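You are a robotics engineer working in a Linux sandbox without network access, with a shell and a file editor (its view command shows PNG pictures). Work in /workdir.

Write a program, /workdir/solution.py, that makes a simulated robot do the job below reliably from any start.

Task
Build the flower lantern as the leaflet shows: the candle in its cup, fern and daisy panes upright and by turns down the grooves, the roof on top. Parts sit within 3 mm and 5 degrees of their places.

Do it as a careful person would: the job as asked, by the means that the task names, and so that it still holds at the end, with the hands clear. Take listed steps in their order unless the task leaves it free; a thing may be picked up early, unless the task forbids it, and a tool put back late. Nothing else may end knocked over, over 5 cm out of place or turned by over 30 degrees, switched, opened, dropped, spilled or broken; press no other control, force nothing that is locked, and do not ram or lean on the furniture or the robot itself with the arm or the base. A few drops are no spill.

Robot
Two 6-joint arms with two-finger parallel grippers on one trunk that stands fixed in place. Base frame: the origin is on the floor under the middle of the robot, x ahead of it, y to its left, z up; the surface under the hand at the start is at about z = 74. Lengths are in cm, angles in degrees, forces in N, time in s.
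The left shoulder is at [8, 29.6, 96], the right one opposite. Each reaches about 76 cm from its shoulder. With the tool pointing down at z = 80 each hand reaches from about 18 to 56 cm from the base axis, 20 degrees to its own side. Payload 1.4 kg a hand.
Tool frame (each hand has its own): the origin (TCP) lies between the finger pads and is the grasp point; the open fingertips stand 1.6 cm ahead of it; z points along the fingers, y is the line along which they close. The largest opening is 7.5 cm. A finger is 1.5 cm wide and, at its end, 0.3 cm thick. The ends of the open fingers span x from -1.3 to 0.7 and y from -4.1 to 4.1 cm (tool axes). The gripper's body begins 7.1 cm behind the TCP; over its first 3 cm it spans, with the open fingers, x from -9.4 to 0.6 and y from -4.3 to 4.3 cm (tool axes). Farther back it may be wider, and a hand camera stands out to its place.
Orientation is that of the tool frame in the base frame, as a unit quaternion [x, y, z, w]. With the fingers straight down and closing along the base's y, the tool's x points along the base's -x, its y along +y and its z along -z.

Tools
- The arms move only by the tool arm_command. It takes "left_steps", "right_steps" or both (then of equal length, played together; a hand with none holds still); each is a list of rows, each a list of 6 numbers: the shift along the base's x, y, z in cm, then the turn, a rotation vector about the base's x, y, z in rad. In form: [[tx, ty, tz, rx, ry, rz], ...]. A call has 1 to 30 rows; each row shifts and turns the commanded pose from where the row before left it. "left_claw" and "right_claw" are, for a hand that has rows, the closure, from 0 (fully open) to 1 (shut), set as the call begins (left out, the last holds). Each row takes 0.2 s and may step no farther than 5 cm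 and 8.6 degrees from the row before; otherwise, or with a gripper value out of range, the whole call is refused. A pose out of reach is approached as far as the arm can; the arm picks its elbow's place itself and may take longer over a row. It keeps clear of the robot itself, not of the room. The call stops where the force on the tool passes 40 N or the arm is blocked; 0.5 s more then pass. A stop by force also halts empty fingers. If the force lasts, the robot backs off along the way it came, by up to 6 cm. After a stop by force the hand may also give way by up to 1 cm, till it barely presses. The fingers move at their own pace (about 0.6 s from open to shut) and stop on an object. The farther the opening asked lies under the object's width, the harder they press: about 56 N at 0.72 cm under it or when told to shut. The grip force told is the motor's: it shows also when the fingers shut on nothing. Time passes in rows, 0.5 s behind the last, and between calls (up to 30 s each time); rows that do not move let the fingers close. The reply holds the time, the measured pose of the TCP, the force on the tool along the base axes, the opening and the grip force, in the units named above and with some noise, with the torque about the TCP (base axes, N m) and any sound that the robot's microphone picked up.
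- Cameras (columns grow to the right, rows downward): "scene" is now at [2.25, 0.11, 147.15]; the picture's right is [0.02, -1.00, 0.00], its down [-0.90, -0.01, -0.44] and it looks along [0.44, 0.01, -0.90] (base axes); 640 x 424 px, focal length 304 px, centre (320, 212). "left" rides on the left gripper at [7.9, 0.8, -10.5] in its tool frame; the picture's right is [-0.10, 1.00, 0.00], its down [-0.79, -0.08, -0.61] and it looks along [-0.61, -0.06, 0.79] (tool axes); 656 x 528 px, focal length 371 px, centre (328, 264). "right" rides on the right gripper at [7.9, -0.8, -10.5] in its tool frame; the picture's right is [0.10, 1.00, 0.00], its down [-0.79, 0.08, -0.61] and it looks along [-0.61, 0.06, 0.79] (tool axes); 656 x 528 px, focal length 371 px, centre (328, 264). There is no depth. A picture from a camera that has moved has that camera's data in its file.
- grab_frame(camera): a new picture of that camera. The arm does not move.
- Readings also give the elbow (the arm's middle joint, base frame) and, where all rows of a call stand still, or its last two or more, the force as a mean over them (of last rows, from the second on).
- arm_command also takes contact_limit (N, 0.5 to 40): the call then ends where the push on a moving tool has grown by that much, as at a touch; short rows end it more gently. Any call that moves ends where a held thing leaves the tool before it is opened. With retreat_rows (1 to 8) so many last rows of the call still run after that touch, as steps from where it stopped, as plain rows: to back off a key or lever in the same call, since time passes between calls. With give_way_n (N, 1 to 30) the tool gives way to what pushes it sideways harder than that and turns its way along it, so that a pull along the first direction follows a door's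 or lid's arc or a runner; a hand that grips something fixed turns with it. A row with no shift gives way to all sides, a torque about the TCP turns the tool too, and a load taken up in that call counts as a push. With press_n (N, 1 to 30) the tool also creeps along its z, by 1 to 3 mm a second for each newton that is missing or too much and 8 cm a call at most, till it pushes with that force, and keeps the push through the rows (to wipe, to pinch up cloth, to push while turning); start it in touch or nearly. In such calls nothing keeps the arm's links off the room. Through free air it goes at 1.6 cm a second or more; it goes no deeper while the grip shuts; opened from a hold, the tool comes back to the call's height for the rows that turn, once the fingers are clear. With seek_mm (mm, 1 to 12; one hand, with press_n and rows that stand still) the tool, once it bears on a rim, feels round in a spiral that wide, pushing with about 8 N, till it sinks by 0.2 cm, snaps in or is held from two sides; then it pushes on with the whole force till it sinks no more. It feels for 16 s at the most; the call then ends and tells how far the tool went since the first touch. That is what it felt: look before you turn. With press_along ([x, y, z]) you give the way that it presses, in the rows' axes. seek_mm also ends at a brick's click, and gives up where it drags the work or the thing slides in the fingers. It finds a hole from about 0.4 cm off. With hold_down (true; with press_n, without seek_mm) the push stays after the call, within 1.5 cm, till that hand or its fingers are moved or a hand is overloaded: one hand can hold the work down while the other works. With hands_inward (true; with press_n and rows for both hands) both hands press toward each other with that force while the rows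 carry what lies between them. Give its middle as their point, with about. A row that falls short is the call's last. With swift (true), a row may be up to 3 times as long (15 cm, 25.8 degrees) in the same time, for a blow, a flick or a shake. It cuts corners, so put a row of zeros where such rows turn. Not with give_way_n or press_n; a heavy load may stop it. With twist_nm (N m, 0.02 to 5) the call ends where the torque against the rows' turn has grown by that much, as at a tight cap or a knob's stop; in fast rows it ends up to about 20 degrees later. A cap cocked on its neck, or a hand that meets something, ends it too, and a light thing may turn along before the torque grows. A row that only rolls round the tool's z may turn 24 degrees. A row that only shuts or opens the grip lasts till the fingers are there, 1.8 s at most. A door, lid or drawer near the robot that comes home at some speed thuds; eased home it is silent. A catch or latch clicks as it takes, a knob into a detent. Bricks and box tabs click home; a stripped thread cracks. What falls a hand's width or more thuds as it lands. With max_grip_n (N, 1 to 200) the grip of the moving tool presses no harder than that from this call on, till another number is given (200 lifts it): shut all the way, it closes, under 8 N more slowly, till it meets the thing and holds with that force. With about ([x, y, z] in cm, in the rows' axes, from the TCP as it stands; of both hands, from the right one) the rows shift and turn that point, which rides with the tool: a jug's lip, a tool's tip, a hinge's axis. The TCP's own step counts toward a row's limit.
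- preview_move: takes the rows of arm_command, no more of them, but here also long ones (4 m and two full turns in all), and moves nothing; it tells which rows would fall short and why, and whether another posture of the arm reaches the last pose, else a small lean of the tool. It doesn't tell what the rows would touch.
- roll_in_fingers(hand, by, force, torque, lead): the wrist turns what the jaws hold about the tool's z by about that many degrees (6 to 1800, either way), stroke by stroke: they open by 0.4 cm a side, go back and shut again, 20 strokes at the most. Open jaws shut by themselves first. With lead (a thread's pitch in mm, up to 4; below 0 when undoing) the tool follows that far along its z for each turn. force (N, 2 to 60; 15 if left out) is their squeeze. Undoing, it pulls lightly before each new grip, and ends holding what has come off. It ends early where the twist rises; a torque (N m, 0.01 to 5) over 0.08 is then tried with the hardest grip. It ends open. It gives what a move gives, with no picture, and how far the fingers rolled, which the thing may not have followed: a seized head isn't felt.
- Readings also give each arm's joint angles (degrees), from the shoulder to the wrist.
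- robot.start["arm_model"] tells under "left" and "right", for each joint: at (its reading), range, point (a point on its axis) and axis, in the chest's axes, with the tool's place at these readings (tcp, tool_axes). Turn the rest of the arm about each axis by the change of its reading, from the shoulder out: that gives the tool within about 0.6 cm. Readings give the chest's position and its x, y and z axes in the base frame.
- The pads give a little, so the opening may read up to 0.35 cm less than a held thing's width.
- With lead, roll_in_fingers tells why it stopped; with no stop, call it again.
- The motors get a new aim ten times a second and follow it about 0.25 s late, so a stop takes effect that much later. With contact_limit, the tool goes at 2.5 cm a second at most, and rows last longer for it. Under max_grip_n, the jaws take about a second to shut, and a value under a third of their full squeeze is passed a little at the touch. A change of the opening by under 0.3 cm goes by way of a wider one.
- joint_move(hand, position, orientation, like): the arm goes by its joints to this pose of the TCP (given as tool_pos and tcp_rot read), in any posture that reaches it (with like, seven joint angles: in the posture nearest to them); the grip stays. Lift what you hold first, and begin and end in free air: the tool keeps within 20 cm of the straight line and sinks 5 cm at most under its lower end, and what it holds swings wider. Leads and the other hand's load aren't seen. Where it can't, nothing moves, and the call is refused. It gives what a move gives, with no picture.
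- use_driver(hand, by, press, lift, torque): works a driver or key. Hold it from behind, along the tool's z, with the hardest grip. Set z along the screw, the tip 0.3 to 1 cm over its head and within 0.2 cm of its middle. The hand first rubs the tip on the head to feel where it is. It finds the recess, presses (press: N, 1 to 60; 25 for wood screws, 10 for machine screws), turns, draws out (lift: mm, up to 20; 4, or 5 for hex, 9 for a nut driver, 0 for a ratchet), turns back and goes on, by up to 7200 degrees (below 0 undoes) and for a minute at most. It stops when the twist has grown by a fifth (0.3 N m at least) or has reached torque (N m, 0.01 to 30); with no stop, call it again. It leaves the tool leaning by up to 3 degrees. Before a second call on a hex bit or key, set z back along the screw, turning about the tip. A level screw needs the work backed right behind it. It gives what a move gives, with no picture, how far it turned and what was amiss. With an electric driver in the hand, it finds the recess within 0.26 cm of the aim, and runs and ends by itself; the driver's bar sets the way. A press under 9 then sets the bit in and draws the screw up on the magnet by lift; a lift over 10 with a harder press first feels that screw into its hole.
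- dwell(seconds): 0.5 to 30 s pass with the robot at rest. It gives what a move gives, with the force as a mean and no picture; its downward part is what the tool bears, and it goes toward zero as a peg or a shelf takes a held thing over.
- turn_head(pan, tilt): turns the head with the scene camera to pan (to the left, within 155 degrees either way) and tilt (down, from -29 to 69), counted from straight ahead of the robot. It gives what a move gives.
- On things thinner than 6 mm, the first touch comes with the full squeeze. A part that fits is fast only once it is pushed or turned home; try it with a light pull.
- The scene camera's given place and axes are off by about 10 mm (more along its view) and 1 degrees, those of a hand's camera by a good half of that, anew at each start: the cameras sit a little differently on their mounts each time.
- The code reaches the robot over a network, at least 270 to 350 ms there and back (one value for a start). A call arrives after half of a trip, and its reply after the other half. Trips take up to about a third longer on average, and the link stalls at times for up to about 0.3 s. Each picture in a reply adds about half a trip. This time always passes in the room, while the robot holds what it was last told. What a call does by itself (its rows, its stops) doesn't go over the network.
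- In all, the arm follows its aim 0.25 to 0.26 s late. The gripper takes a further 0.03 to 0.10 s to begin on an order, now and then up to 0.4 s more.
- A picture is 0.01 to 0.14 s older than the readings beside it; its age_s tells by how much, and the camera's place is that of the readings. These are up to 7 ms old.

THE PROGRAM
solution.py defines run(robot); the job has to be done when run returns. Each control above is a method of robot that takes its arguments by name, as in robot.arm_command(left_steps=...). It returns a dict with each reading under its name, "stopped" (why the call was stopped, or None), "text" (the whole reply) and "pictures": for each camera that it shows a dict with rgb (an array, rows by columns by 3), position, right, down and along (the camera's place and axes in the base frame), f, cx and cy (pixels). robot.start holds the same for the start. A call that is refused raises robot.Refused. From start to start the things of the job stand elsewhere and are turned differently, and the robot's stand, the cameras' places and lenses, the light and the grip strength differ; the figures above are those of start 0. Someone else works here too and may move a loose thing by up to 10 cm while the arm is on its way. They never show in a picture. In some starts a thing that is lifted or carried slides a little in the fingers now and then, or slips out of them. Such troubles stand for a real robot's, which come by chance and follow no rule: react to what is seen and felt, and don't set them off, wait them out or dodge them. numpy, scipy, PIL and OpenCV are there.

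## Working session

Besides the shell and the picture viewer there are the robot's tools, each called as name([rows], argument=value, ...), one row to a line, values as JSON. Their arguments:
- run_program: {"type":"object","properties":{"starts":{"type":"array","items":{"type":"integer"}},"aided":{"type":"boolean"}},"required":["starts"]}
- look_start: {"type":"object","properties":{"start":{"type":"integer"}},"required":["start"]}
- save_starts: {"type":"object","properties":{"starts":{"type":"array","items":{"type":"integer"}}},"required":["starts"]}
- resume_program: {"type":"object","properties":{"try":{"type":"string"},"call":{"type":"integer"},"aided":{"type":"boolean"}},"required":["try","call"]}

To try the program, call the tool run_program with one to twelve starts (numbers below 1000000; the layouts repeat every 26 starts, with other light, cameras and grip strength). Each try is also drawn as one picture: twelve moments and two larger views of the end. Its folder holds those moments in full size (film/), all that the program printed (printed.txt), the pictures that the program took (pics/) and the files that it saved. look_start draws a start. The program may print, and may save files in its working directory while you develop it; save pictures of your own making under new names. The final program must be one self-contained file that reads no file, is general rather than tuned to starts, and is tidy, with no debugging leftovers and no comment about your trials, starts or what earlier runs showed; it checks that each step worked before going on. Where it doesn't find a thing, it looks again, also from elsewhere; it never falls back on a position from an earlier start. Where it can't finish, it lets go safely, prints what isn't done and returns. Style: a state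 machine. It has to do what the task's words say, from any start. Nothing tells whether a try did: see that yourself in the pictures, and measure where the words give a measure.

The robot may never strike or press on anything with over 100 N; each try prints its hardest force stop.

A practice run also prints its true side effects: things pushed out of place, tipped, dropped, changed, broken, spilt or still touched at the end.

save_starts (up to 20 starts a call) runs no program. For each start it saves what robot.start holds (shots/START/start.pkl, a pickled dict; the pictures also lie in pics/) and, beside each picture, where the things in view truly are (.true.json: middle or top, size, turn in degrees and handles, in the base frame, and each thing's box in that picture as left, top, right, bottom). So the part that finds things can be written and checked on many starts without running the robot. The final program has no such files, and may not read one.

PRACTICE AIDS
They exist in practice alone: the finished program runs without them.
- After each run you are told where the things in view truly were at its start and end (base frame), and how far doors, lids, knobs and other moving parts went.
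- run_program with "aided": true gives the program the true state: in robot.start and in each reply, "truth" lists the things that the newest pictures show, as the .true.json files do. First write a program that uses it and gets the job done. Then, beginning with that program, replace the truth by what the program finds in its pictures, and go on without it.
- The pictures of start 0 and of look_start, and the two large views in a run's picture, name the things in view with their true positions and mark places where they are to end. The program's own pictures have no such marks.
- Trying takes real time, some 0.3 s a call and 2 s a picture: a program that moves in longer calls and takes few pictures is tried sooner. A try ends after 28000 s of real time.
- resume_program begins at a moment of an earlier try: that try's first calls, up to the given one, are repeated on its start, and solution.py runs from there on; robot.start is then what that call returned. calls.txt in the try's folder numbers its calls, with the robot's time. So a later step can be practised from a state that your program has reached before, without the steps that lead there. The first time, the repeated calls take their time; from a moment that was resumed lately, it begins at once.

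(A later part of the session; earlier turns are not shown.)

View /tmp/sheet_left.png

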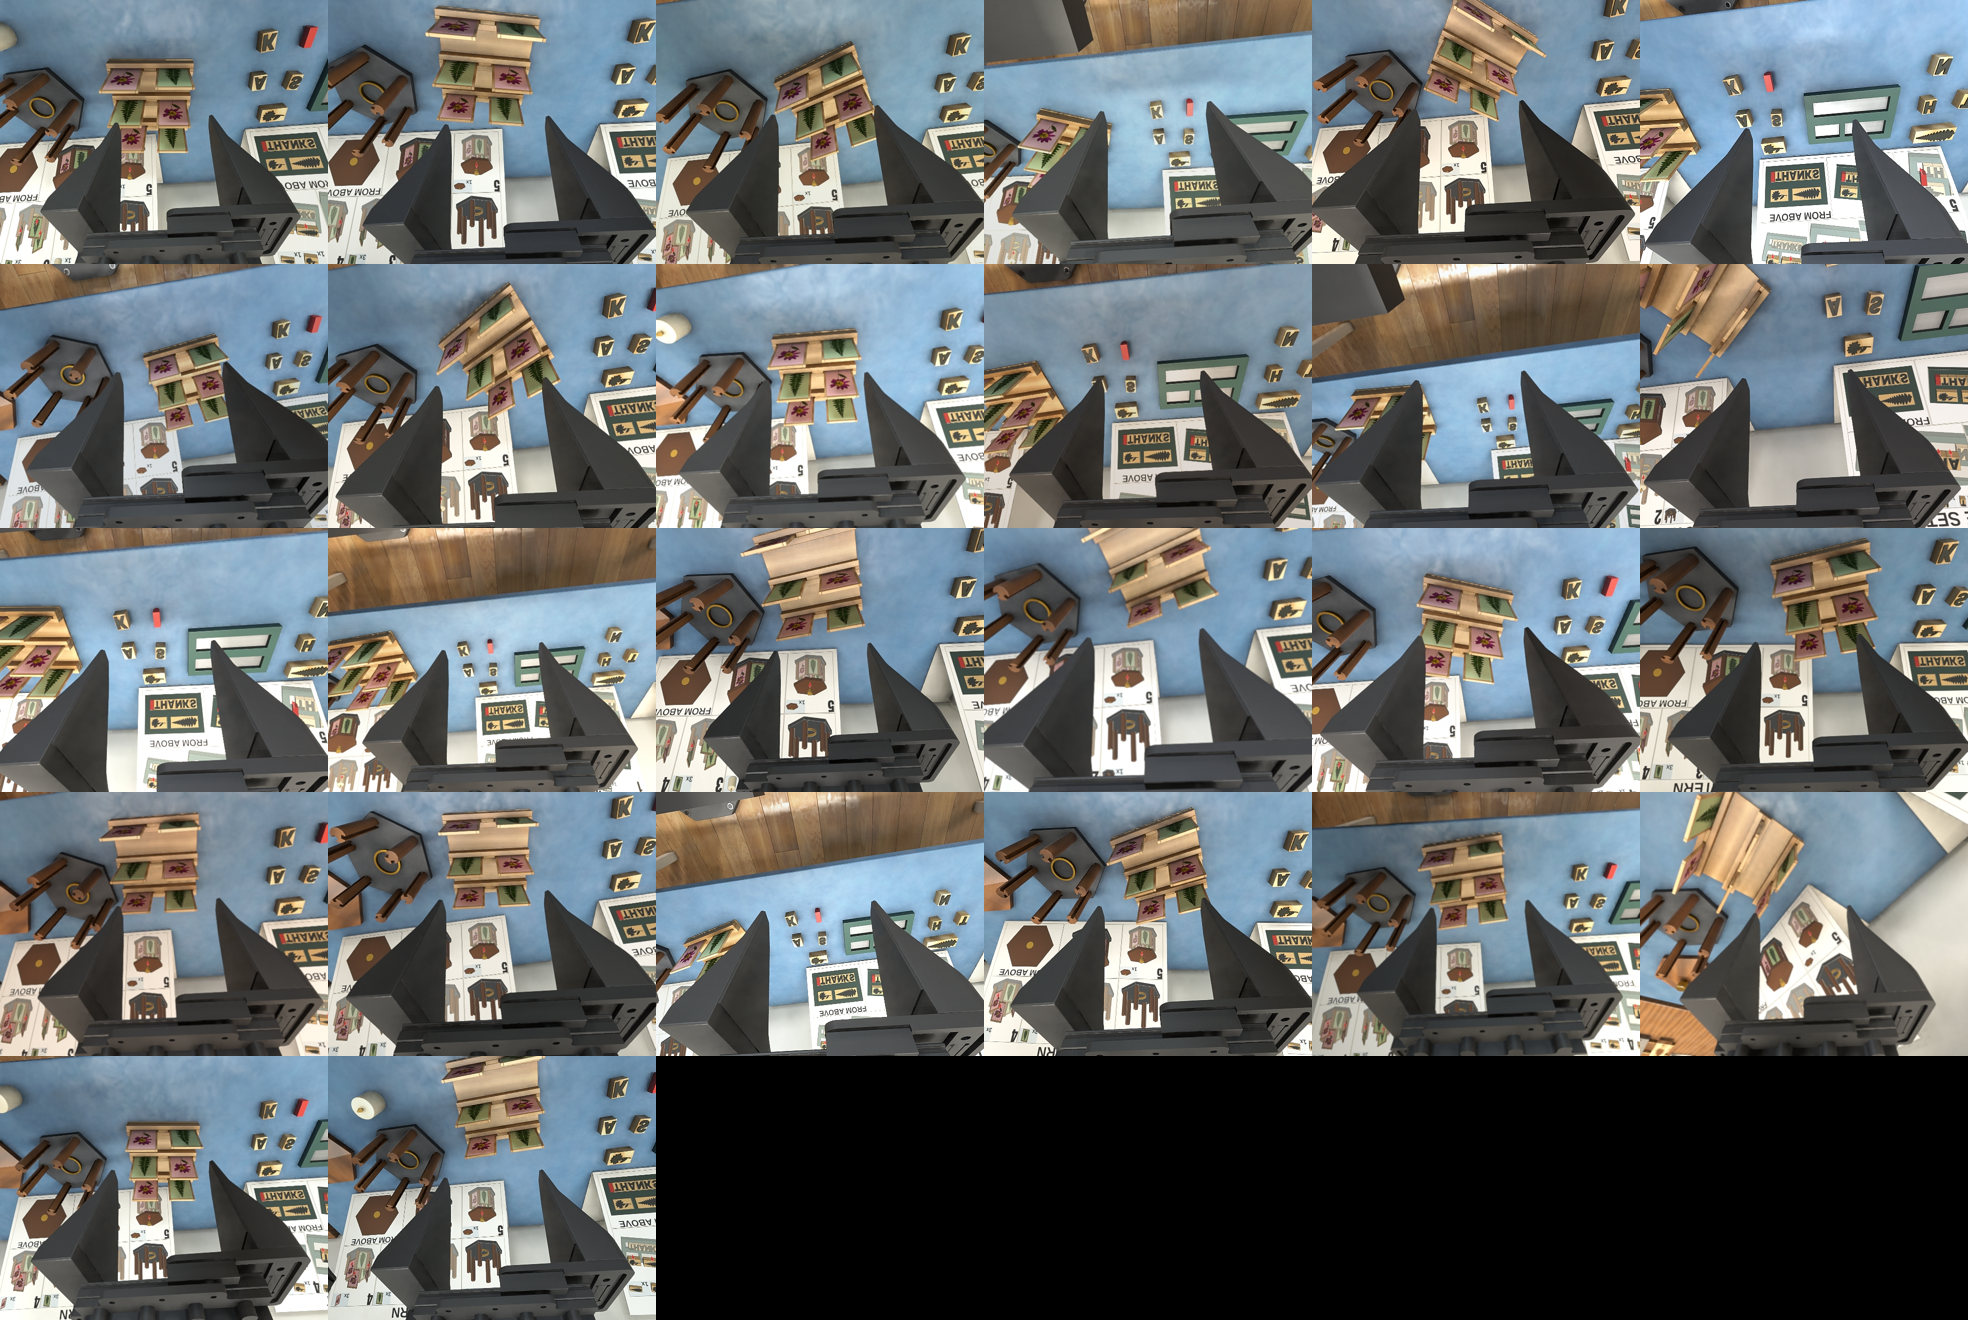

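View /tmp/sheet_right.png

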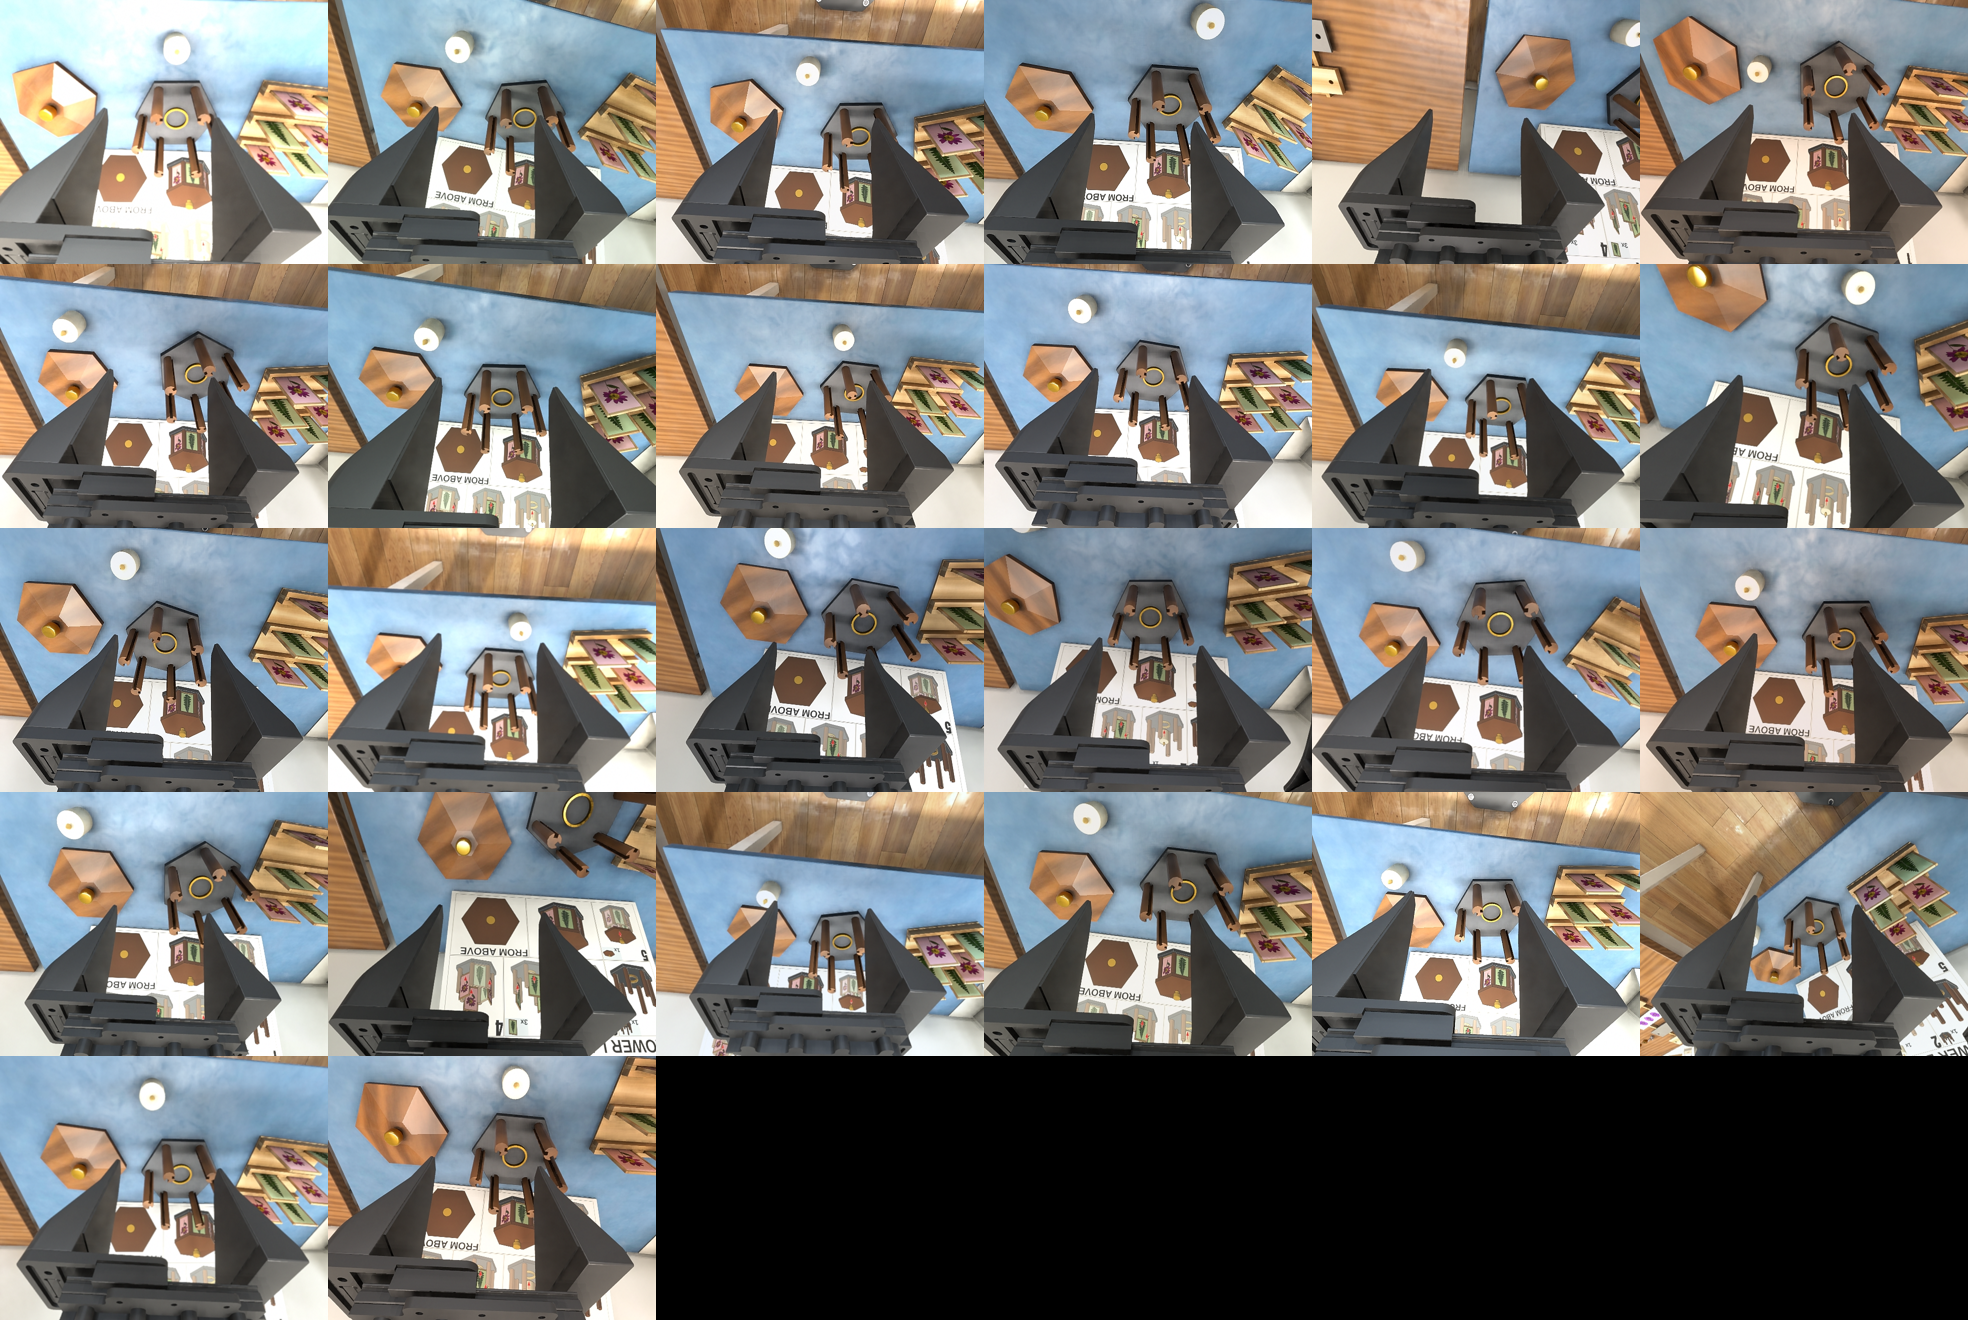

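View /tmp/a.png

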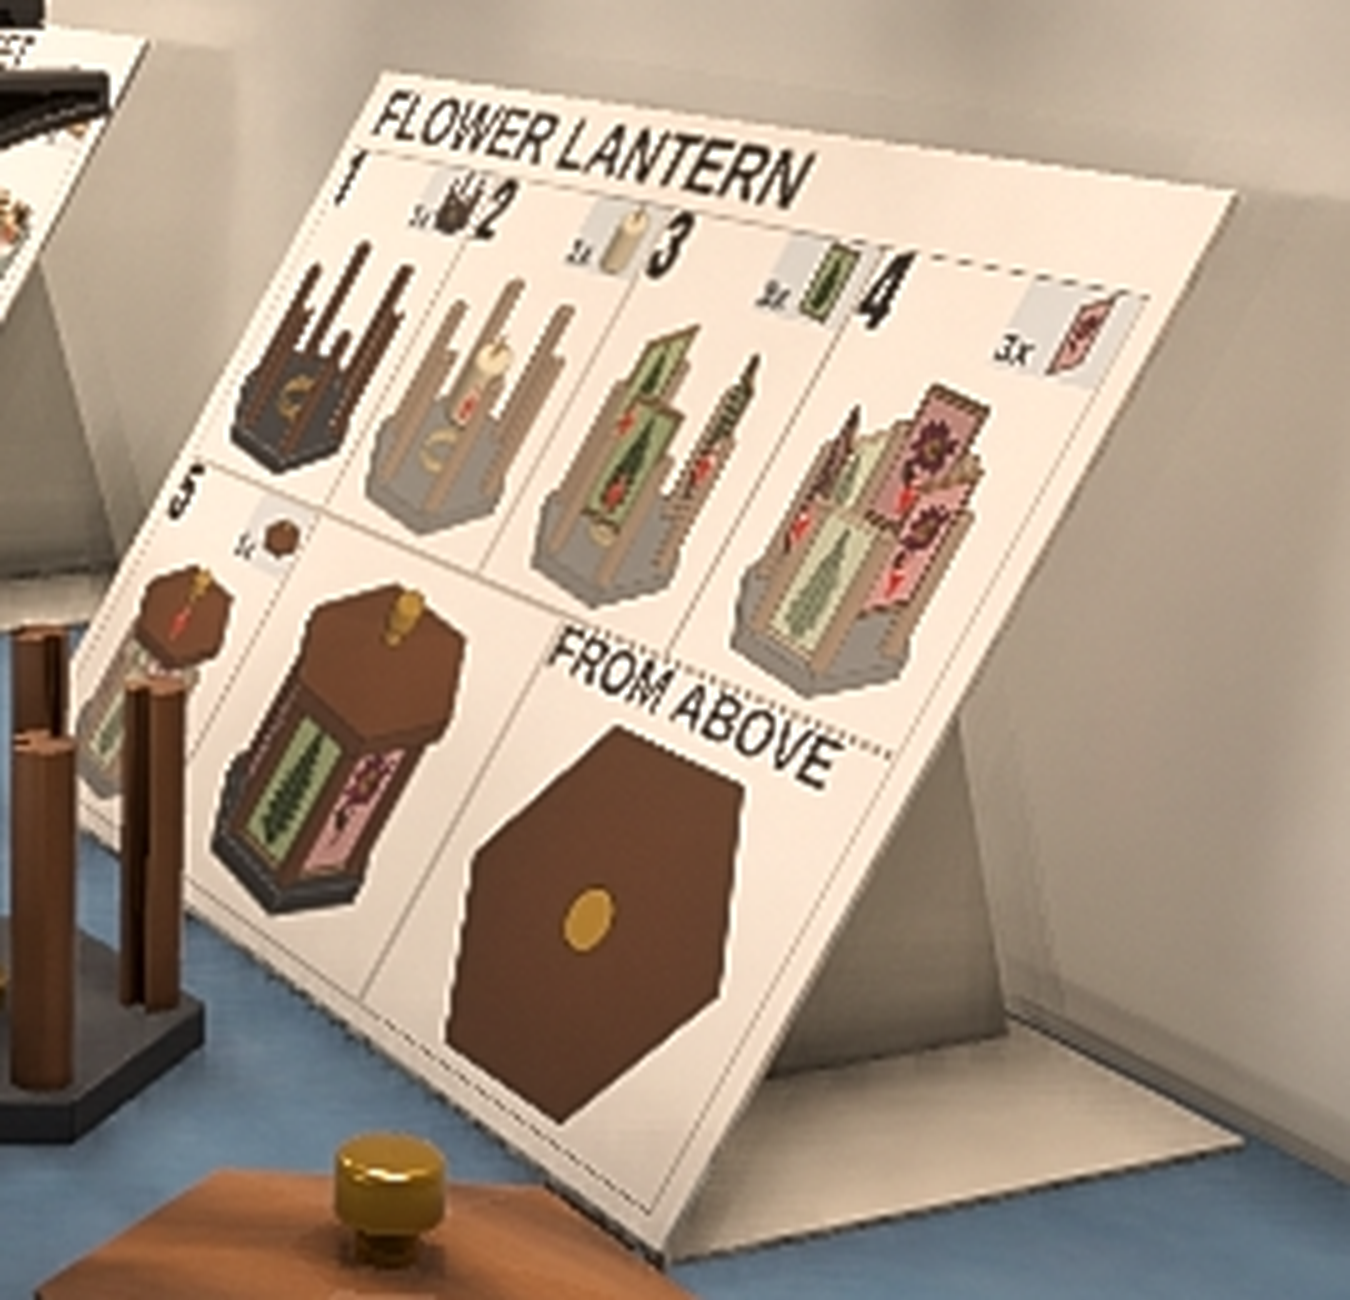

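```bash
mkdir -p /workdir/dev && cd /workdir && cat > dev/kin0.py <<'EOF'
import pickle,json,numpy as np
from scipy.spatial.transform import Rotation as Rot
np.set_printoptions(precision=2,suppress=True,linewidth=200)
for s in range(26):
    S=pickle.load(open(f'shots/{s}/start.pkl','rb'))
    out=[]
    for h in ('left','right'):
        R=Rot.from_quat(S[h+'_tcp_rot']).as_matrix(); p=np.array(S[h+'_tool_pos'])
        c=S['pictures'][h]
        out.append((R.T@(c['position']-p), R.T@c['along'], R.T@c['right']))
    print(s,*out[0],'|',*out[1])
S=pickle.load(open(f'shots/0/start.pkl','rb'))
# zero-configuration of the arm
for h in ('left','right'):
    m=S['arm_model'][h]
    at=np.radians(m['at']); P=np.array(m['point']); A=np.array(m['axis'])
    q=np.radians([0,0,0,90,90,90,0])
    R=np.eye(3); t=np.zeros(3)
    for i in range(7):
        if i==2: continue
        a=A[i]/np.linalg.norm(A[i])
        print(h,i,R@P[i]+t,R@a)
        Ri=Rot.from_rotvec(a*(q[i]-at[i])).as_matrix()
        t=t+R@(P[i]-Ri@P[i]); R=R@Ri
    print(R@np.array(m['tcp'])+t, R@np.array(m['tool_axes']).T)
EOF
python3 dev/kin0.py
```

```text
0 [  7.91   0.77 -10.48] [-0.61 -0.06  0.79] [-0.1  1.  -0. ] | [  7.9   -0.85 -10.46] [-0.61  0.06  0.79] [ 0.1  1.  -0. ]
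1 [  7.91   0.8  -10.48] [-0.61 -0.06  0.79] [-0.1  1.   0. ] | [  7.9   -0.69 -10.46] [-0.61  0.06  0.79] [ 0.1  1.  -0. ]
2 [  7.95   0.75 -10.44] [-0.61 -0.06  0.79] [-0.1  1.  -0. ] | [  8.02  -0.75 -10.45] [-0.61  0.06  0.79] [ 0.1  1.  -0. ]
3 [  7.9    0.78 -10.5 ] [-0.61 -0.06  0.79] [-0.1  1.  -0. ] | [  7.93  -0.88 -10.48] [-0.61  0.06  0.79] [ 0.1  1.  -0. ]
4 [  7.96   0.76 -10.52] [-0.61 -0.06  0.79] [-0.1  1.  -0. ] | [  7.94  -0.71 -10.44] [-0.61  0.06  0.79] [ 0.1  1.  -0. ]
5 [  7.88   0.78 -10.49] [-0.61 -0.06  0.79] [-0.1  1.   0. ] | [  7.91  -0.83 -10.41] [-0.61  0.06  0.79] [0.1 1.  0. ]
6 [  7.92   0.77 -10.48] [-0.61 -0.06  0.79] [-0.1  1.  -0. ] | [  7.97  -0.82 -10.46] [-0.61  0.06  0.79] [ 0.1  1.  -0. ]
7 [  7.91   0.77 -10.48] [-0.61 -0.06  0.79] [-0.1  1.  -0. ] | [  7.98  -0.84 -10.45] [-0.61  0.06  0.79] [ 0.1  1.  -0. ]
8 [  7.95   0.76 -10.46] [-0.61 -0.06  0.79] [-0.1  1.   0. ] | [  7.99  -0.71 -10.44] [-0.61  0.06  0.79] [ 0.1  1.  -0. ]
9 [  7.9    0.73 -10.47] [-0.61 -0.06  0.79] [-0.09  1.    0.  ] | [  7.96  -0.84 -10.46] [-0.61  0.06  0.79] [0.1 1.  0. ]
10 [  7.88   0.76 -10.48] [-0.61 -0.06  0.79] [-0.1  1.   0. ] | [  7.89  -0.86 -10.43] [-0.61  0.06  0.79] [0.1 1.  0. ]
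11 [  7.88   0.76 -10.48] [-0.61 -0.06  0.79] [-0.1  1.  -0. ] | [  7.91  -0.83 -10.45] [-0.61  0.06  0.79] [0.1 1.  0. ]
12 [  7.89   0.78 -10.51] [-0.61 -0.06  0.79] [-0.1  1.   0. ] | [  7.94  -0.82 -10.45] [-0.61  0.06  0.79] [0.1 1.  0. ]
13 [  7.89   0.82 -10.47] [-0.61 -0.06  0.79] [-0.1  1.  -0. ] | [  7.83  -0.78 -10.42] [-0.61  0.06  0.79] [ 0.1  1.  -0. ]
14 [  7.89   0.78 -10.45] [-0.61 -0.06  0.79] [-0.1  1.   0. ] | [  7.86  -0.74 -10.44] [-0.61  0.06  0.79] [0.1 1.  0. ]
15 [  7.92   0.82 -10.47] [-0.61 -0.06  0.79] [-0.1  1.  -0. ] | [  7.85  -0.76 -10.47] [-0.61  0.06  0.79] [ 0.1  1.  -0. ]
16 [  7.93   0.76 -10.49] [-0.61 -0.06  0.79] [-0.1  1.  -0. ] | [  7.94  -0.71 -10.47] [-0.61  0.06  0.79] [0.1 1.  0. ]
17 [  7.93   0.73 -10.49] [-0.61 -0.06  0.79] [-0.1  1.   0. ] | [  8.02  -0.74 -10.47] [-0.61  0.06  0.79] [ 0.1  1.  -0. ]
18 [  7.9    0.79 -10.47] [-0.61 -0.06  0.79] [-0.1  1.   0. ] | [  7.88  -0.79 -10.45] [-0.61  0.06  0.79] [ 0.1  1.  -0. ]
19 [  7.9    0.76 -10.49] [-0.61 -0.06  0.79] [-0.1  1.   0. ] | [  7.96  -0.86 -10.44] [-0.61  0.06  0.79] [0.1 1.  0. ]
20 [  7.91   0.74 -10.51] [-0.61 -0.06  0.79] [-0.1  1.  -0. ] | [  7.96  -0.86 -10.46] [-0.61  0.06  0.79] [ 0.1  1.  -0. ]
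21 [  7.92   0.78 -10.49] [-0.61 -0.06  0.79] [-0.1  1.  -0. ] | [  7.87  -0.83 -10.42] [-0.61  0.06  0.79] [ 0.1  1.  -0. ]
22 [  7.91   0.73 -10.5 ] [-0.61 -0.06  0.79] [-0.1  1.   0. ] | [  7.96  -0.87 -10.42] [-0.61  0.06  0.79] [0.1 1.  0. ]
23 [  7.92   0.77 -10.49] [-0.61 -0.06  0.79] [-0.1  1.   0. ] | [  8.04  -0.83 -10.44] [-0.61  0.06  0.79] [0.1 1.  0. ]
24 [  7.89   0.77 -10.46] [-0.61 -0.06  0.79] [-0.1  1.   0. ] | [  7.96  -0.84 -10.45] [-0.61  0.06  0.79] [ 0.1  1.  -0. ]
25 [  7.93   0.79 -10.49] [-0.61 -0.06  0.79] [-0.1  1.   0. ] | [  7.92  -0.7  -10.46] [-0.61  0.06  0.79] [0.1 1.  0. ]
left 0 [ 6.   30.   -4.09] [ 0.  0. -1.]
left 1 [ 8. 30.  0.] [-0.  1.  0.]
left 3 [ 8.  30.  26.4] [-0.  1. -0.]
left 4 [32.5 30.  32.4] [-0.  1. -0.]
left 5 [36.45 30.   25.  ] [1. 0. 0.]
left 6 [32.5  30.   21.47] [-0. -0.  1.]
[28.1  30.01  8.38] [[-1. -0.  0.]
 [-0.  1.  0.]
 [-0.  0. -1.]]
right 0 [  6.   -30.    -4.09] [0. 0. 1.]
right 1 [  8. -30.   0.] [0. 1. 0.]
right 3 [  8.   -30.    26.41] [0. 1. 0.]
right 4 [ 32.5 -30.   32.4] [ 0.  1. -0.]
right 5 [ 36.45 -30.    25.  ] [-1.  0. -0.]
right 6 [ 32.5  -30.    21.47] [ 0. -0. -1.]
[ 28.1  -30.     8.37] [[-1.  0.  0.]
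 [ 0.  1. -0.]
 [-0. -0. -1.]]
```

```bash
cd /workdir && cat > solution.py <<'EOF'
import numpy as np, time, os, sys
def run(robot):
    print(os.getcwd(), os.listdir('.'), sys.version, os.cpu_count())
    print([a for a in dir(robot) if not a.startswith('_')])
    print(robot.start.keys())
    print(robot.start['truth'])
    r=robot.arm_command(right_steps=[[1,0,0,0,0,0]]*2)
    print({k:v for k,v in r.items() if k not in('pictures','truth')}, r['pictures'].keys(), 'truth' in r)
    r=robot.grab_frame(camera='right')
    print({k:v for k,v in r.items() if k not in('pictures','truth')}, r['pictures'].keys(), 'truth' in r)
    r=robot.preview_move(right_steps=[[30,0,0,0,0,0]])
    print({k:v for k,v in r.items() if k not in('pictures','truth')}, r['pictures'].keys())
    r=robot.dwell(seconds=1)
    print({k:v for k,v in r.items() if k not in('pictures','truth')}, r['pictures'].keys())
    try:
        r=robot.turn_head(pan=0,tilt=60)
        print(r['text'])
    except robot.Refused as e: print('refused',e)
EOF
```

```text
(no output)
```

run_program(starts=[1], aided=true)

```text
start 1: the program ran to its end; ended at 5 s after 5 calls; force stops 0; side effects: none; picture: runs/004_start1/film.png
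truly, at the start (base frame, cm): lantern base middle [38.9, -0.2, 79.6], turned 169.0 degrees; battery candle middle [27.9, -14.5, 77.2], turned 106.0 degrees; fern pane middle [28.7, 26.2, 79.6], turned -98.0 degrees; daisy pane middle [27.9, 18.3, 79.6], turned -98.0 degrees; fern pane middle [34.0, 17.4, 79.6], turned -98.0 degrees; daisy pane middle [35.2, 25.3, 79.6], turned -98.0 degrees; fern pane middle [41.0, 24.5, 79.6], turned -98.0 degrees; daisy pane middle [39.9, 16.5, 79.6], turned -98.0 degrees; lantern roof middle [40.7, -21.6, 76.7], turned 95.0 degrees; pane stand middle [34.4, 21.4, 75.2], turned -98.0 degrees; letter k block middle [31.0, 46.0, 75.2], turned -85.0 degrees; letter a block middle [38.0, 46.0, 75.2], turned -87.0 degrees; leaflet middle [59.7, 3.0, 87.3], turned -90.0 degrees; letter s block middle [38.5, 52.5, 75.2], turned -95.0 degrees; daisy block middle [45.6, 50.5, 75.2], turned -88.0 degrees
truly, at the end (base frame, cm): lantern base middle [38.9, -0.2, 79.6], turned 169.0 degrees; battery candle middle [27.9, -14.5, 77.2], turned 106.0 degrees; fern pane middle [28.7, 26.2, 79.6], turned -98.0 degrees; daisy pane middle [27.9, 18.3, 79.6], turned -98.0 degrees; fern pane middle [34.0, 17.4, 79.6], turned -98.0 degrees; daisy pane middle [35.2, 25.3, 79.6], turned -98.0 degrees; fern pane middle [41.0, 24.5, 79.6], turned -98.0 degrees; daisy pane middle [39.9, 16.5, 79.6], turned -98.0 degrees; lantern roof middle [40.7, -21.6, 76.7], turned 95.0 degrees; pane stand middle [34.4, 21.4, 75.2], turned -98.0 degrees; letter k block middle [31.0, 46.0, 75.2], turned -85.0 degrees; letter a block middle [38.0, 46.0, 75.2], turned -87.0 degrees; leaflet middle [59.7, 3.0, 87.3], turned -90.0 degrees; letter s block middle [38.5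, 52.5, 75.2], turned -95.0 degrees; daisy block middle [45.6, 50.5, 75.2], turned -88.0 degrees
ip_width': 7.49, 'right_finger_force': 0.0, 'right_joint angles': [39.9, 15.1, 0.0, 88.2, 76.2, 90.2, 39.8], 'right_elbow': [12.68, -24.34, 121.41], "right joints allow a turn about the tool's z of": [80.0, -170.0], 'chest position': [-0.0, 0.01, 95.99], 'chest axes': [[1.0, 0.0, 0.0], [0.0, 1.0, 0.0], [0.0, 0.0, 1.0]]} dict_keys([]) True
{'stopped': None, 'text': 'taken', 'taken': ''} dict_keys(['right']) True
{'stopped': None, 'text': 'right hand would fall short: row 1 (row 1: joint 4 at its end (1 is at the shoulder); short by 19.0 cm and 0.0 degrees; no clear posture reaches the last pose from here)', 'right hand would fall short': 'row 1 (row 1: joint 4 at its end (1 is at the shoulder); short by 19.0 cm and 0.0 degrees; no clear posture reaches the last pose from here)'} dict_keys([])
{'stopped': None, 'text': 'clock: 4.1\nleft_tool_pos: [31.97, 23.23, 97.66]\nleft_tcp_rot: [0.001, 1.0, 0.003, 0.002]\nleft_contact_force: [1.0, 0.2, -0.4]\nleft_mean force: [-0.14, 0.1, -0.17]\nleft_moment: [0.02, 0.03, 0.0]\nleft_grip_width: 7.51\nleft_finger_force: 0.1\nleft_joint angles: [12.8, 8.4, 0.0, 96.3, 75.1, 90.3, 12.6]\nleft_elbow: [11.82, 28.8, 122.12]\nright_tool_pos: [27.97, -8.03, 97.64]\nright_tcp_rot: [-0.001, 1.0, 0.002, 0.005]\nright_contact_force: [-0.9, -0.5, -0.3]\nright_mean force: [-1.37, -1.02, -0.68]\nright_moment: [0.01, 0.01, -0.04]\nright_grip_width: 7.49\nright_finger_force: 0.1\nright_joint angles: [39.9, 15.1, 0.0, 88.2, 76.2, 90.2, 39.8]\nright_elbow: [12.68, -24.34, 121.41]\nchest position: [-0.0, 0.01, 95.99]\nchest axes: [[1.0, 0.0, 0.0], [0.0, 1.0, 0.0], [0.0, 0.0, 1.0]]', 'clock': 4.1, 'left_tool_pos': [31.97, 23.23, 97.66], 'left_tcp_rot': [0.001,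 1.0, 0.003, 0.002], 'left_contact_force': [1.0, 0.2, -0.4], 'left_mean force': [-0.14, 0.1, -0.17], 'left_moment': [0.02, 0.03, 0.0], 'left_grip_width': 7.51, 'left_finger_force': 0.1, 'left_joint angles': [12.8, 8.4, 0.0, 96.3, 75.1, 90.3, 12.6], 'left_elbow': [11.82, 28.8, 122.12], 'right_tool_pos': [27.97, -8.03, 97.64], 'right_tcp_rot': [-0.001, 1.0, 0.002, 0.005], 'right_contact_force': [-0.9, -0.5, -0.3], 'right_mean force': [-1.37, -1.02, -0.68], 'right_moment': [0.01, 0.01, -0.04], 'right_grip_width': 7.49, 'right_finger_force': 0.1, 'right_joint angles': [39.9, 15.1, 0.0, 88.2, 76.2, 90.2, 39.8], 'right_elbow': [12.68, -24.34, 121.41], 'chest position': [-0.0, 0.01, 95.99], 'chest axes': [[1.0, 0.0, 0.0], [0.0, 1.0, 0.0], [0.0, 0.0, 1.0]]} dict_keys([])
refused no such method
```

```bash
cd /workdir; ls -R runs/004_start1 | head -50; head -c 5000 runs/004_start1/printed.txt; cat runs/004_start1/calls.txt
```

```text
runs/004_start1:
calls.txt
film
film.png
pics
printed.txt
solution.py

runs/004_start1/film:
00_0s.png
01_0s.png
02_0s.png
03_0s.png
04_0s.png
05_0s.png
06_5s.png
07_5s.png
08_5s.png
09_5s.png
10_5s.png
11_5s.png

runs/004_start1/pics:
000_left.json
000_left.png
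000_right.json
000_right.png
000_scene.json
000_scene.png
002_right.json
002_right.png
/workdir/runs/004_start1 ['.link', 'solution.py', 'printed.txt', 'pics'] 3.13.15 (main, Aug  5 2026, 12:25:43) [GCC 15.3.0] 2
['Refused', 'start']
dict_keys(['stopped', 'text', 'clock', 'left_tool_pos', 'left_tcp_rot', 'left_contact_force', 'left_moment', 'left_grip_width', 'left_finger_force', 'left_joint angles', 'left_elbow', 'right_tool_pos', 'right_tcp_rot', 'right_contact_force', 'right_moment', 'right_grip_width', 'right_finger_force', 'right_joint angles', 'right_elbow', 'chest position', 'chest axes', 'truth', 'pictures', 'arm_model'])
[{'name': 'lantern base', 'centre': [38.9, -0.2, 79.6], 'size': [16.6, 14.4, 11.3], 'yaw': 169.0, 'tilt': 0, 'foot_top_z': [74.0, 85.3]}, {'name': 'battery candle', 'centre': [27.9, -14.5, 77.2], 'size': [3.8, 3.8, 6.4], 'yaw': 106.0, 'tilt': 0, 'foot_top_z': [74.0, 80.4]}, {'name': 'fern pane', 'centre': [28.7, 26.2, 79.6], 'size': [5.6, 0.4, 10.0], 'yaw': -98.0, 'tilt': 2, 'foot_top_z': [74.6, 84.6]}, {'name': 'daisy pane', 'centre': [27.9, 18.3, 79.6], 'size': [5.6, 0.4, 10.0], 'yaw': -98.0, 'tilt': 2, 'foot_top_z': [74.6, 84.6]}, {'name': 'fern pane', 'centre': [34.0, 17.4, 79.6], 'size': [5.6, 0.4, 10.0], 'yaw': -98.0, 'tilt': 2, 'foot_top_z': [74.6, 84.6]}, {'name': 'daisy pane', 'centre': [35.2, 25.3, 79.6], 'size': [5.6, 0.4, 10.0], 'yaw': -98.0, 'tilt': 2, 'foot_top_z': [74.6, 84.6]}, {'name': 'fern pane', 'centre': [41.0, 24.5, 79.6], 'size': [5.6, 0.4, 10.0], 'yaw': -98.0, 'tilt': 2, 'foot_top_z': [74.6, 84.6]}, {'name': 'daisy pane', 'centre': [39.9, 16.5, 79.6], 'size': [5.6, 0.4, 10.0], 'yaw': -98.0, 'tilt': 2, 'foot_top_z': [74.6, 84.6]}, {'name': 'lantern roof', 'centre': [40.7, -21.6, 76.7], 'size': [16.7, 14.4, 5.4], 'yaw': 95.0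, 'tilt': 0, 'foot_top_z': [74.0, 79.4]}, {'name': 'pane stand', 'centre': [34.4, 21.4, 75.2], 'size': [15.2, 14.8, 2.4], 'yaw': -98.0, 'tilt': 0, 'foot_top_z': [74.0, 76.4]}, {'name': 'letter k block', 'centre': [31.0, 46.0, 75.2], 'size': [2.2, 3.0, 2.3], 'yaw': -85.0, 'tilt': 0, 'foot_top_z': [74.0, 76.3]}, {'name': 'letter a block', 'centre': [38.0, 46.0, 75.2], 'size': [2.4, 3.0, 2.3], 'yaw': -87.0, 'tilt': 0, 'foot_top_z': [74.0, 76.3]}, {'name': 'leaflet', 'centre': [59.7, 3.0, 87.3], 'size': [42.0, 19.3, 26.5], 'yaw': -90.0, 'tilt': 0, 'foot_top_z': [74.0, 100.5]}, {'name': 'letter s block', 'centre': [38.5, 52.5, 75.2], 'size': [2.0, 3.0, 2.3], 'yaw': -95.0, 'tilt': 0, 'foot_top_z': [74.0, 76.3]}, {'name': 'daisy block', 'centre': [45.6, 50.5, 75.2], 'size': [5.0, 3.2, 2.3], 'yaw': -88.0, 'tilt': 0, 'foot_top_z': [74.0, 76.3]}]
{'stopped': None, 'text': "clock: 1.2\nleft_tool_pos: [31.97, 23.23, 97.66]\nleft_tcp_rot: [0.001, 1.0, 0.003, 0.002]\nleft_contact_force: [0.8, -1.3, 0.2]\nleft_moment: [-0.03, -0.02, 0.0]\nleft_grip_width: 7.51\nleft_finger_force: 0.0\nleft_joint angles: [12.8, 8.4, 0.0, 96.3, 75.1, 90.3, 12.6]\nleft_elbow: [11.82, 28.8, 122.12]\nright_tool_pos: [27.94, -8.04, 97.64]\nright_tcp_rot: [-0.001, 1.0, 0.001, 0.004]\nright_contact_force: [-1.6, -1.1, -1.6]\nright_moment: [0.0, -0.03, -0.02]\nright_grip_width: 7.49\nright_finger_force: 0.0\nright_joint angles: [39.9, 15.1, 0.0, 88.2, 76.2, 90.2, 39.8]\nright_elbow: [12.68, -24.34, 121.41]\nright joints allow a turn about the tool's z of: [80.0, -170.0]\nchest position: [-0.0, 0.01, 95.99]\nchest axes: [[1.0, 0.0, 0.0], [0.0, 1.0, 0.0], [0.0, 0.0, 1.0]]", 'clock': 1.2, 'left_tool_pos': [31.97, 23.23, 97.66], 'left_tcp_rot': [0.001, 1.0, 0.003, 0.002], 'left_contact_force': [0.8, -1.3, 0.2], 'left_moment':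 [-0.03, -0.02, 0.0], 'left_grip_width': 7.51, 'left_finger_force': 0.0, 'left_joint angles': [12.8, 8.4, 0.0, 96.3, 75.1, 90.3, 12.6], 'left_elbow': [11.82, 28.8, 122.12], 'right_tool_pos': [27.94, -8.04, 97.64], 'right_tcp_rot': [-0.001, 1.0, 0.001, 0.004], 'right_contact_force': [-1.6, -1.1, -1.6], 'right_moment': [0.0, -0.03, -0.02], 'right_grip_width': 7.49, 'right_finger_force': 0.0, 'right_joint angles': [39.9, 15.1, 0.0, 88.2, 76.2, 90.2, 39.8], 'right_elbow': [12.68, -24.34, 121.41], "right joints allow a turn about the tool's z of": [80.0, -170.0], 'chest position': [-0.0, 0.01, 95.99], 'chest axes': [[1.0, 0.0, 0.0], [0.0, 1.0, 0.0], [0.0, 0.0, 1.0]]} dict_keys([]) True
{'stopped': None, 'text': 'taken', 'taken': ''} dict_keys(['right']) True
{'stopped': None, 'text': 'right hand would fall short: row 1 (row 1: joint 4 at its end (1 is at the shoulder); short by 19.0 cm and 0.0 degrees; no clear posture reaches the last pose from here)', 'right hand would fall short': 'row 1 (row 1: joint 4 at its end (1 is at the shoulder); short by 19.0 cm and 0.0 degrees; no clear posture reaches the last pose from here)'} dict_keys([])
{'stopped': None, 'text': 'clock: 4.1\nleft_tool_pos: [31.97, 23.23, 97.66]\nleft_tcp_rot: [0.001, 1.0, 0.003, 0.002]\nleft_contact_force: [1.0, 0.2, -0.4]\nleft_mean force: [-0.14, 0.1, -0.17]\nleft_moment: [0.02, 0.03, 0.0]\nleft_grip_width: 7.51\nleft_finger_force: 0.1\nleft_joint angles: [12.8, 8.4, 0.0, 96.3, 75.1,1 1.2 s arm_command
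2 1.6 s grab_frame
3 2.2 s preview_move
4 4.1 s dwell
```

View /workdir/runs/004_start1/film.png

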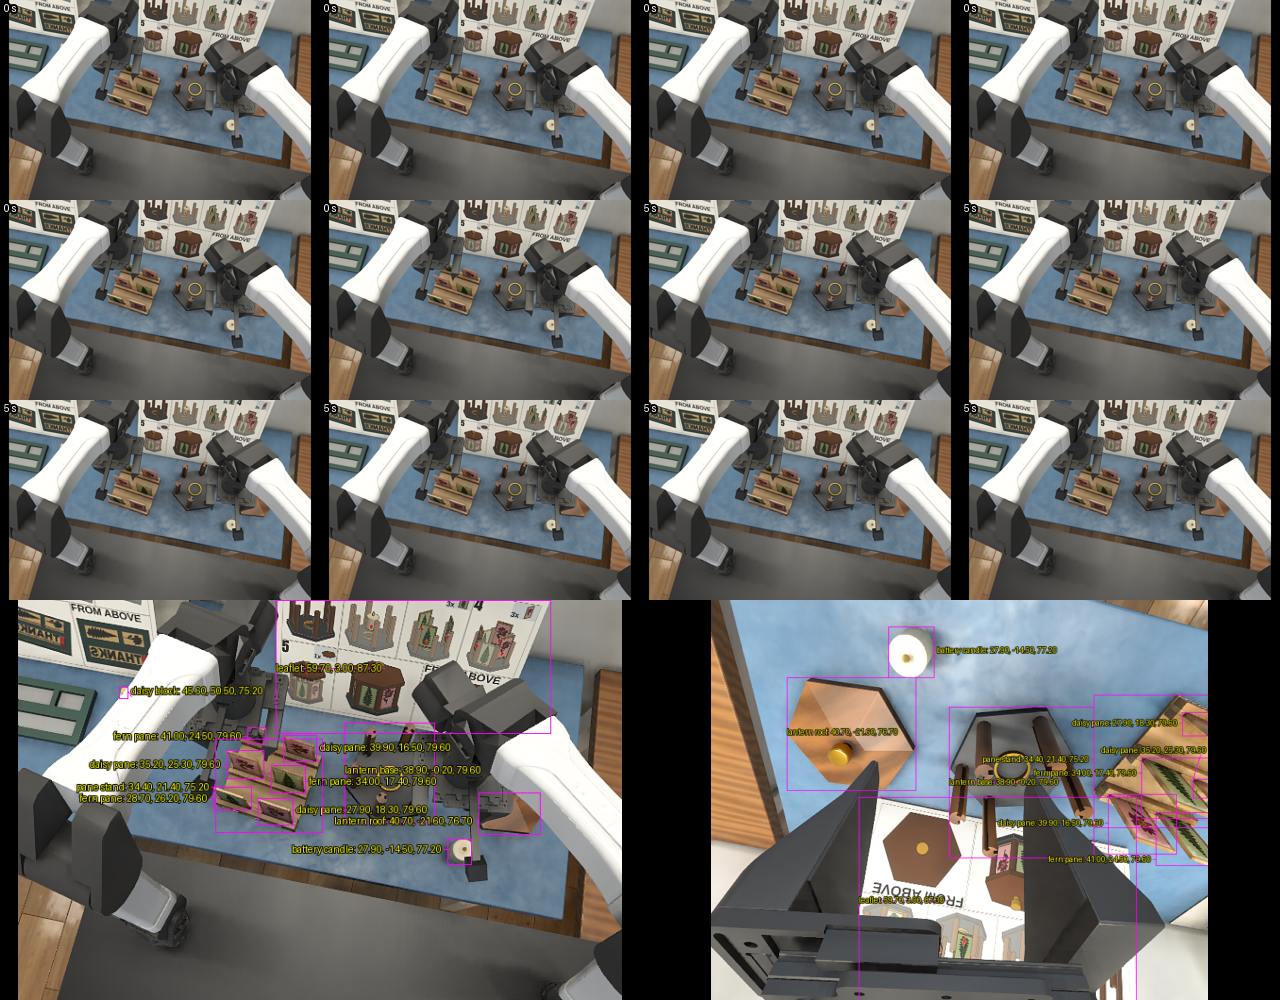

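```bash
cd /workdir && cat > dev/kin.py <<'EOF'
import numpy as np
from scipy.spatial.transform import Rotation as Rot
SIDE={'left':1.0,'right':-1.0}
LO=np.array([-148,-88,2,-88,2,-118.]);HI=np.array([173,118,175,88,178,118.])
L1=26.4;L2=np.hypot(24.5,6.0);A2=np.degrees(np.arctan2(6.0,24.5))
def ik(hand,p,R):
    s=SIDE[hand]
    W=p-4.4*R[:,0]-16.62*R[:,2]
    d=W[:2]-[6,30*s]; az=np.arctan2(d[1],d[0])
    ex=np.array([np.cos(az),np.sin(az),0]);ey=np.array([-np.sin(az),np.cos(az),0]);ez=np.array([0,0,1.])
    z=R[:,2]
    zp=z-(z@ey)*ey; n=np.linalg.norm(zp); zp/=n
    side=np.degrees(np.arctan2(z@ey,n))
    pitch=np.degrees(np.arctan2(-zp@ex,-zp@ez))
    a6=np.cross(zp,ey)
    J5=W-7.4*zp
    r=(J5[:2]-[6,30*s])@ex[:2]-2;h=J5[2]-96
    D=np.hypot(r,h)
    c=(L1**2+L2**2-D**2)/(2*L1*L2)
    if abs(c)>1: return None
    inner=np.degrees(np.arccos(c))
    q2=np.degrees(np.arctan2(r,h)-np.arccos((L1**2+D**2-L2**2)/(2*L1*D)))
    q4=180-inner+A2
    q5=180+pitch-q2-q4
    x0=-a6;y0=np.cross(z,x0)
    roll=np.degrees(np.arctan2(R[:,0]@y0,R[:,0]@x0))
    return np.array([-s*np.degrees(az),q2,q4,q5,90+s*side,-s*roll])
def margin(q):
    if q is None: return -99
    m=np.minimum(q-LO,HI-q); m[2]=min(m[2],q[2]-A2-15)
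    return m.min()
def toolR(yaw,tilt=0):
    # yaw: heading of the tool's -x; tilt>0 leans the fingers toward that heading
    return Rot.from_euler('z',yaw,degrees=True).as_matrix()@Rot.from_euler('y',-tilt,degrees=True).as_matrix()@np.diag([-1.,1,-1])
if __name__=='__main__':
    import pickle,json
    np.set_printoptions(precision=1,suppress=True,linewidth=200)
    for s in (0,5):
        S=pickle.load(open(f'shots/{s}/start.pkl','rb'))
        for h in SIDE:
            print(ik(h,np.array(S[h+'_tool_pos']),Rot.from_quat(S[h+'_tcp_rot']).as_matrix()),S[h+'_joint angles'])
    for s in range(26):
        T=json.load(open(f'shots/{s}/pics/000_scene.true.json'))['things']
        b=[t for t in T if t['name']=='lantern base'][0]
        panes=[t for t in T if t['name'].endswith('pane')]
        line=f'{s:2d} '
        for k in range(6):
            a=b['yaw']+30+60*k
            c=np.array(b['centre'][:2])+5.3*np.array([np.cos(np.radians(a)),np.sin(np.radians(a))])
            res=[]
            for h in SIDE:
                best=None
                for tilt in sorted(range(-45,46,5),key=abs):
                    for f in (90,-90):
                        R=toolR(a+f,tilt)
                        m=min(margin(ik(h,np.array([*c,z]),R)) for z in (84.5,95.5))
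                        if m>2:
                            n=sum(any(min(margin(ik(h,np.array([*p['centre'][:2],z]),toolR(p['yaw']+g,tilt))) for z in (83.5,88))>2 for g in (0,180)) for p in panes)
                            if best is None or n>best[1]: best=(tilt,n)
                res.append('  --  ' if best is None else f'{best[0]:3d}/{best[1]} ')
            line+='|L'+res[0]+'R'+res[1]
        print(line)
EOF
python3 dev/kin.py
```

```text
[11.5  6.7 98.5 74.6 89.7 11.4] [11.5, 6.7, 0.0, 98.4, 74.7, 89.7, 11.5]
[45.5 19.6 82.3 77.8 89.5 45.3] [45.5, 19.6, 0.0, 82.3, 77.8, 89.5, 45.3]
[-27.9   5.  100.9  74.1  90.6 -27.7] [-27.9, 5.0, 0.0, 100.9, 74.2, 90.6, -27.7]
[24.5  4.6 92.9 82.1 89.5 24.3] [24.5, 4.7, 0.0, 92.9, 82.1, 89.5, 24.4]
 0 |L  --  R 40/4 |L 25/6 R 40/4 |L 10/6 R 40/4 |L  0/6 R 40/4 |L  5/6 R 40/4 |L 15/6 R 40/4 
 1 |L  5/6 R 40/5 |L 15/6 R 40/5 |L  --  R 40/5 |L 15/6 R 40/5 |L  5/6 R 40/5 |L  0/6 R 40/5 
 2 |L-30/6 R 40/1 |L 25/6 R 40/1 |L 10/6 R-45/0 |L  0/6 R 40/1 |L  5/6 R 40/1 |L 15/6 R 40/1 
 3 |L  0/6 R 45/1 |L  0/6 R 45/1 |L  0/6 R  --  |L  0/6 R 45/1 |L  0/6 R 45/1 |L  0/6 R 45/1 
 4 |L  0/6 R 40/3 |L  0/6 R 40/3 |L  0/6 R  --  |L  0/6 R 40/3 |L  0/6 R 40/3 |L  0/6 R 40/3 
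 5 |L 20/6 R 35/6 |L-30/6 R 35/6 |L-30/6 R 35/6 |L 20/6 R 35/6 |L-10/6 R 35/6 |L-10/6 R 35/6 
 6 |L  5/6 R 10/0 |L  0/6 R 25/0 |L  5/6 R  --  |L  0/6 R 35/0 |L  0/6 R 15/0 |L  0/6 R  0/0 
 7 |L  --  R 40/1 |L 35/6 R-30/2 |L 20/6 R-30/2 |L  0/6 R 40/1 |L 15/6 R-30/2 |L 25/6 R-30/2 
 8 |L-15/6 R 45/3 |L-15/6 R 45/3 |L 10/6 R  --  |L  0/6 R 45/3 |L  0/6 R 45/3 |L 10/6 R 45/3 
 9 |L  --  R 45/5 |L 35/6 R 45/5 |L 15/6 R 45/5 |L  0/6 R 45/5 |L 10/6 R 45/5 |L 20/6 R 45/5 
10 |L-20/6 R 45/1 |L-20/6 R  --  |L 15/6 R  --  |L  5/6 R 45/1 |L -5/6 R 45/1 |L 15/6 R 45/1 
11 |L  0/6 R 10/0 |L  0/6 R 25/0 |L  0/6 R  --  |L  0/6 R 25/0 |L  0/6 R 10/0 |L  0/6 R-30/1 
12 |L-25/6 R 45/5 |L-20/6 R 45/5 |L 15/6 R-20/0 |L  0/6 R 45/5 |L  5/6 R 45/5 |L 15/6 R 45/5 
13 |L  --  R 40/3 |L-40/6 R 45/3 |L 25/6 R-40/0 |L-10/6 R 40/3 |L 20/6 R 40/3 |L 30/6 R 40/3 
14 |L  --  R 25/6 |L 30/6 R 25/6 |L 10/6 R 25/6 |L  0/6 R 25/6 |L 10/6 R 25/6 |L 20/6 R 25/6 
15 |L  --  R 40/6 |L 20/6 R 40/6 |L 10/6 R 40/6 |L  0/6 R 40/6 |L 10/6 R 40/6 |L 20/6 R 40/6 
16 |L  0/6 R 40/3 |L  0/6 R 40/3 |L  5/6 R 40/3 |L  0/6 R 40/3 |L  5/6 R 40/3 |L  0/6 R 40/3 
17 |L  0/6 R 40/1 |L  0/6 R 40/1 |L  5/6 R 40/1 |L -5/6 R 40/1 |L 10/6 R 40/1 |L  0/6 R-35/0 
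18 |L 15/6 R  --  |L  5/6 R 30/6 |L  0/6 R 30/6 |L 10/6 R 30/6 |L-15/6 R 30/6 |L-25/6 R 30/6 
19 |L 15/6 R 15/6 |L-15/6 R 15/6 |L-25/6 R 15/6 |L 15/6 R 15/6 |L  5/6 R 15/6 |L  0/6 R 15/6 
20 |L 20/6 R  0/0 |L 30/6 R 10/0 |L  --  R 25/0 |L 40/6 R  --  |L 20/6 R 40/0 |L-20/6 R 20/0 
21 |L  0/6 R 35/1 |L  0/6 R 35/1 |L  0/6 R 35/1 |L  0/6 R 35/1 |L  0/6 R 35/1 |L  0/6 R  --  
22 |L  --  R 35/5 |L 25/6 R 35/5 |L 10/6 R 35/5 |L  0/6 R 35/5 |L 10/6 R 35/5 |L 20/6 R 35/5 
23 |L-45/0 R 30/4 |L 25/6 R-35/4 |L -5/6 R 25/4 |L 20/6 R 25/4 |L 25/6 R -5/4 |L  --  R 25/4 
24 |L  0/6 R 40/1 |L -5/6 R 40/1 |L  5/6 R  --  |L  0/6 R 40/1 |L  0/6 R 40/1 |L  5/6 R 40/1 
25 |L  --  R 35/6 |L 35/6 R 35/6 |L 20/6 R 35/6 |L  0/6 R 35/6 |L 15/6 R 35/6 |L 25/6 R 35/6 
```

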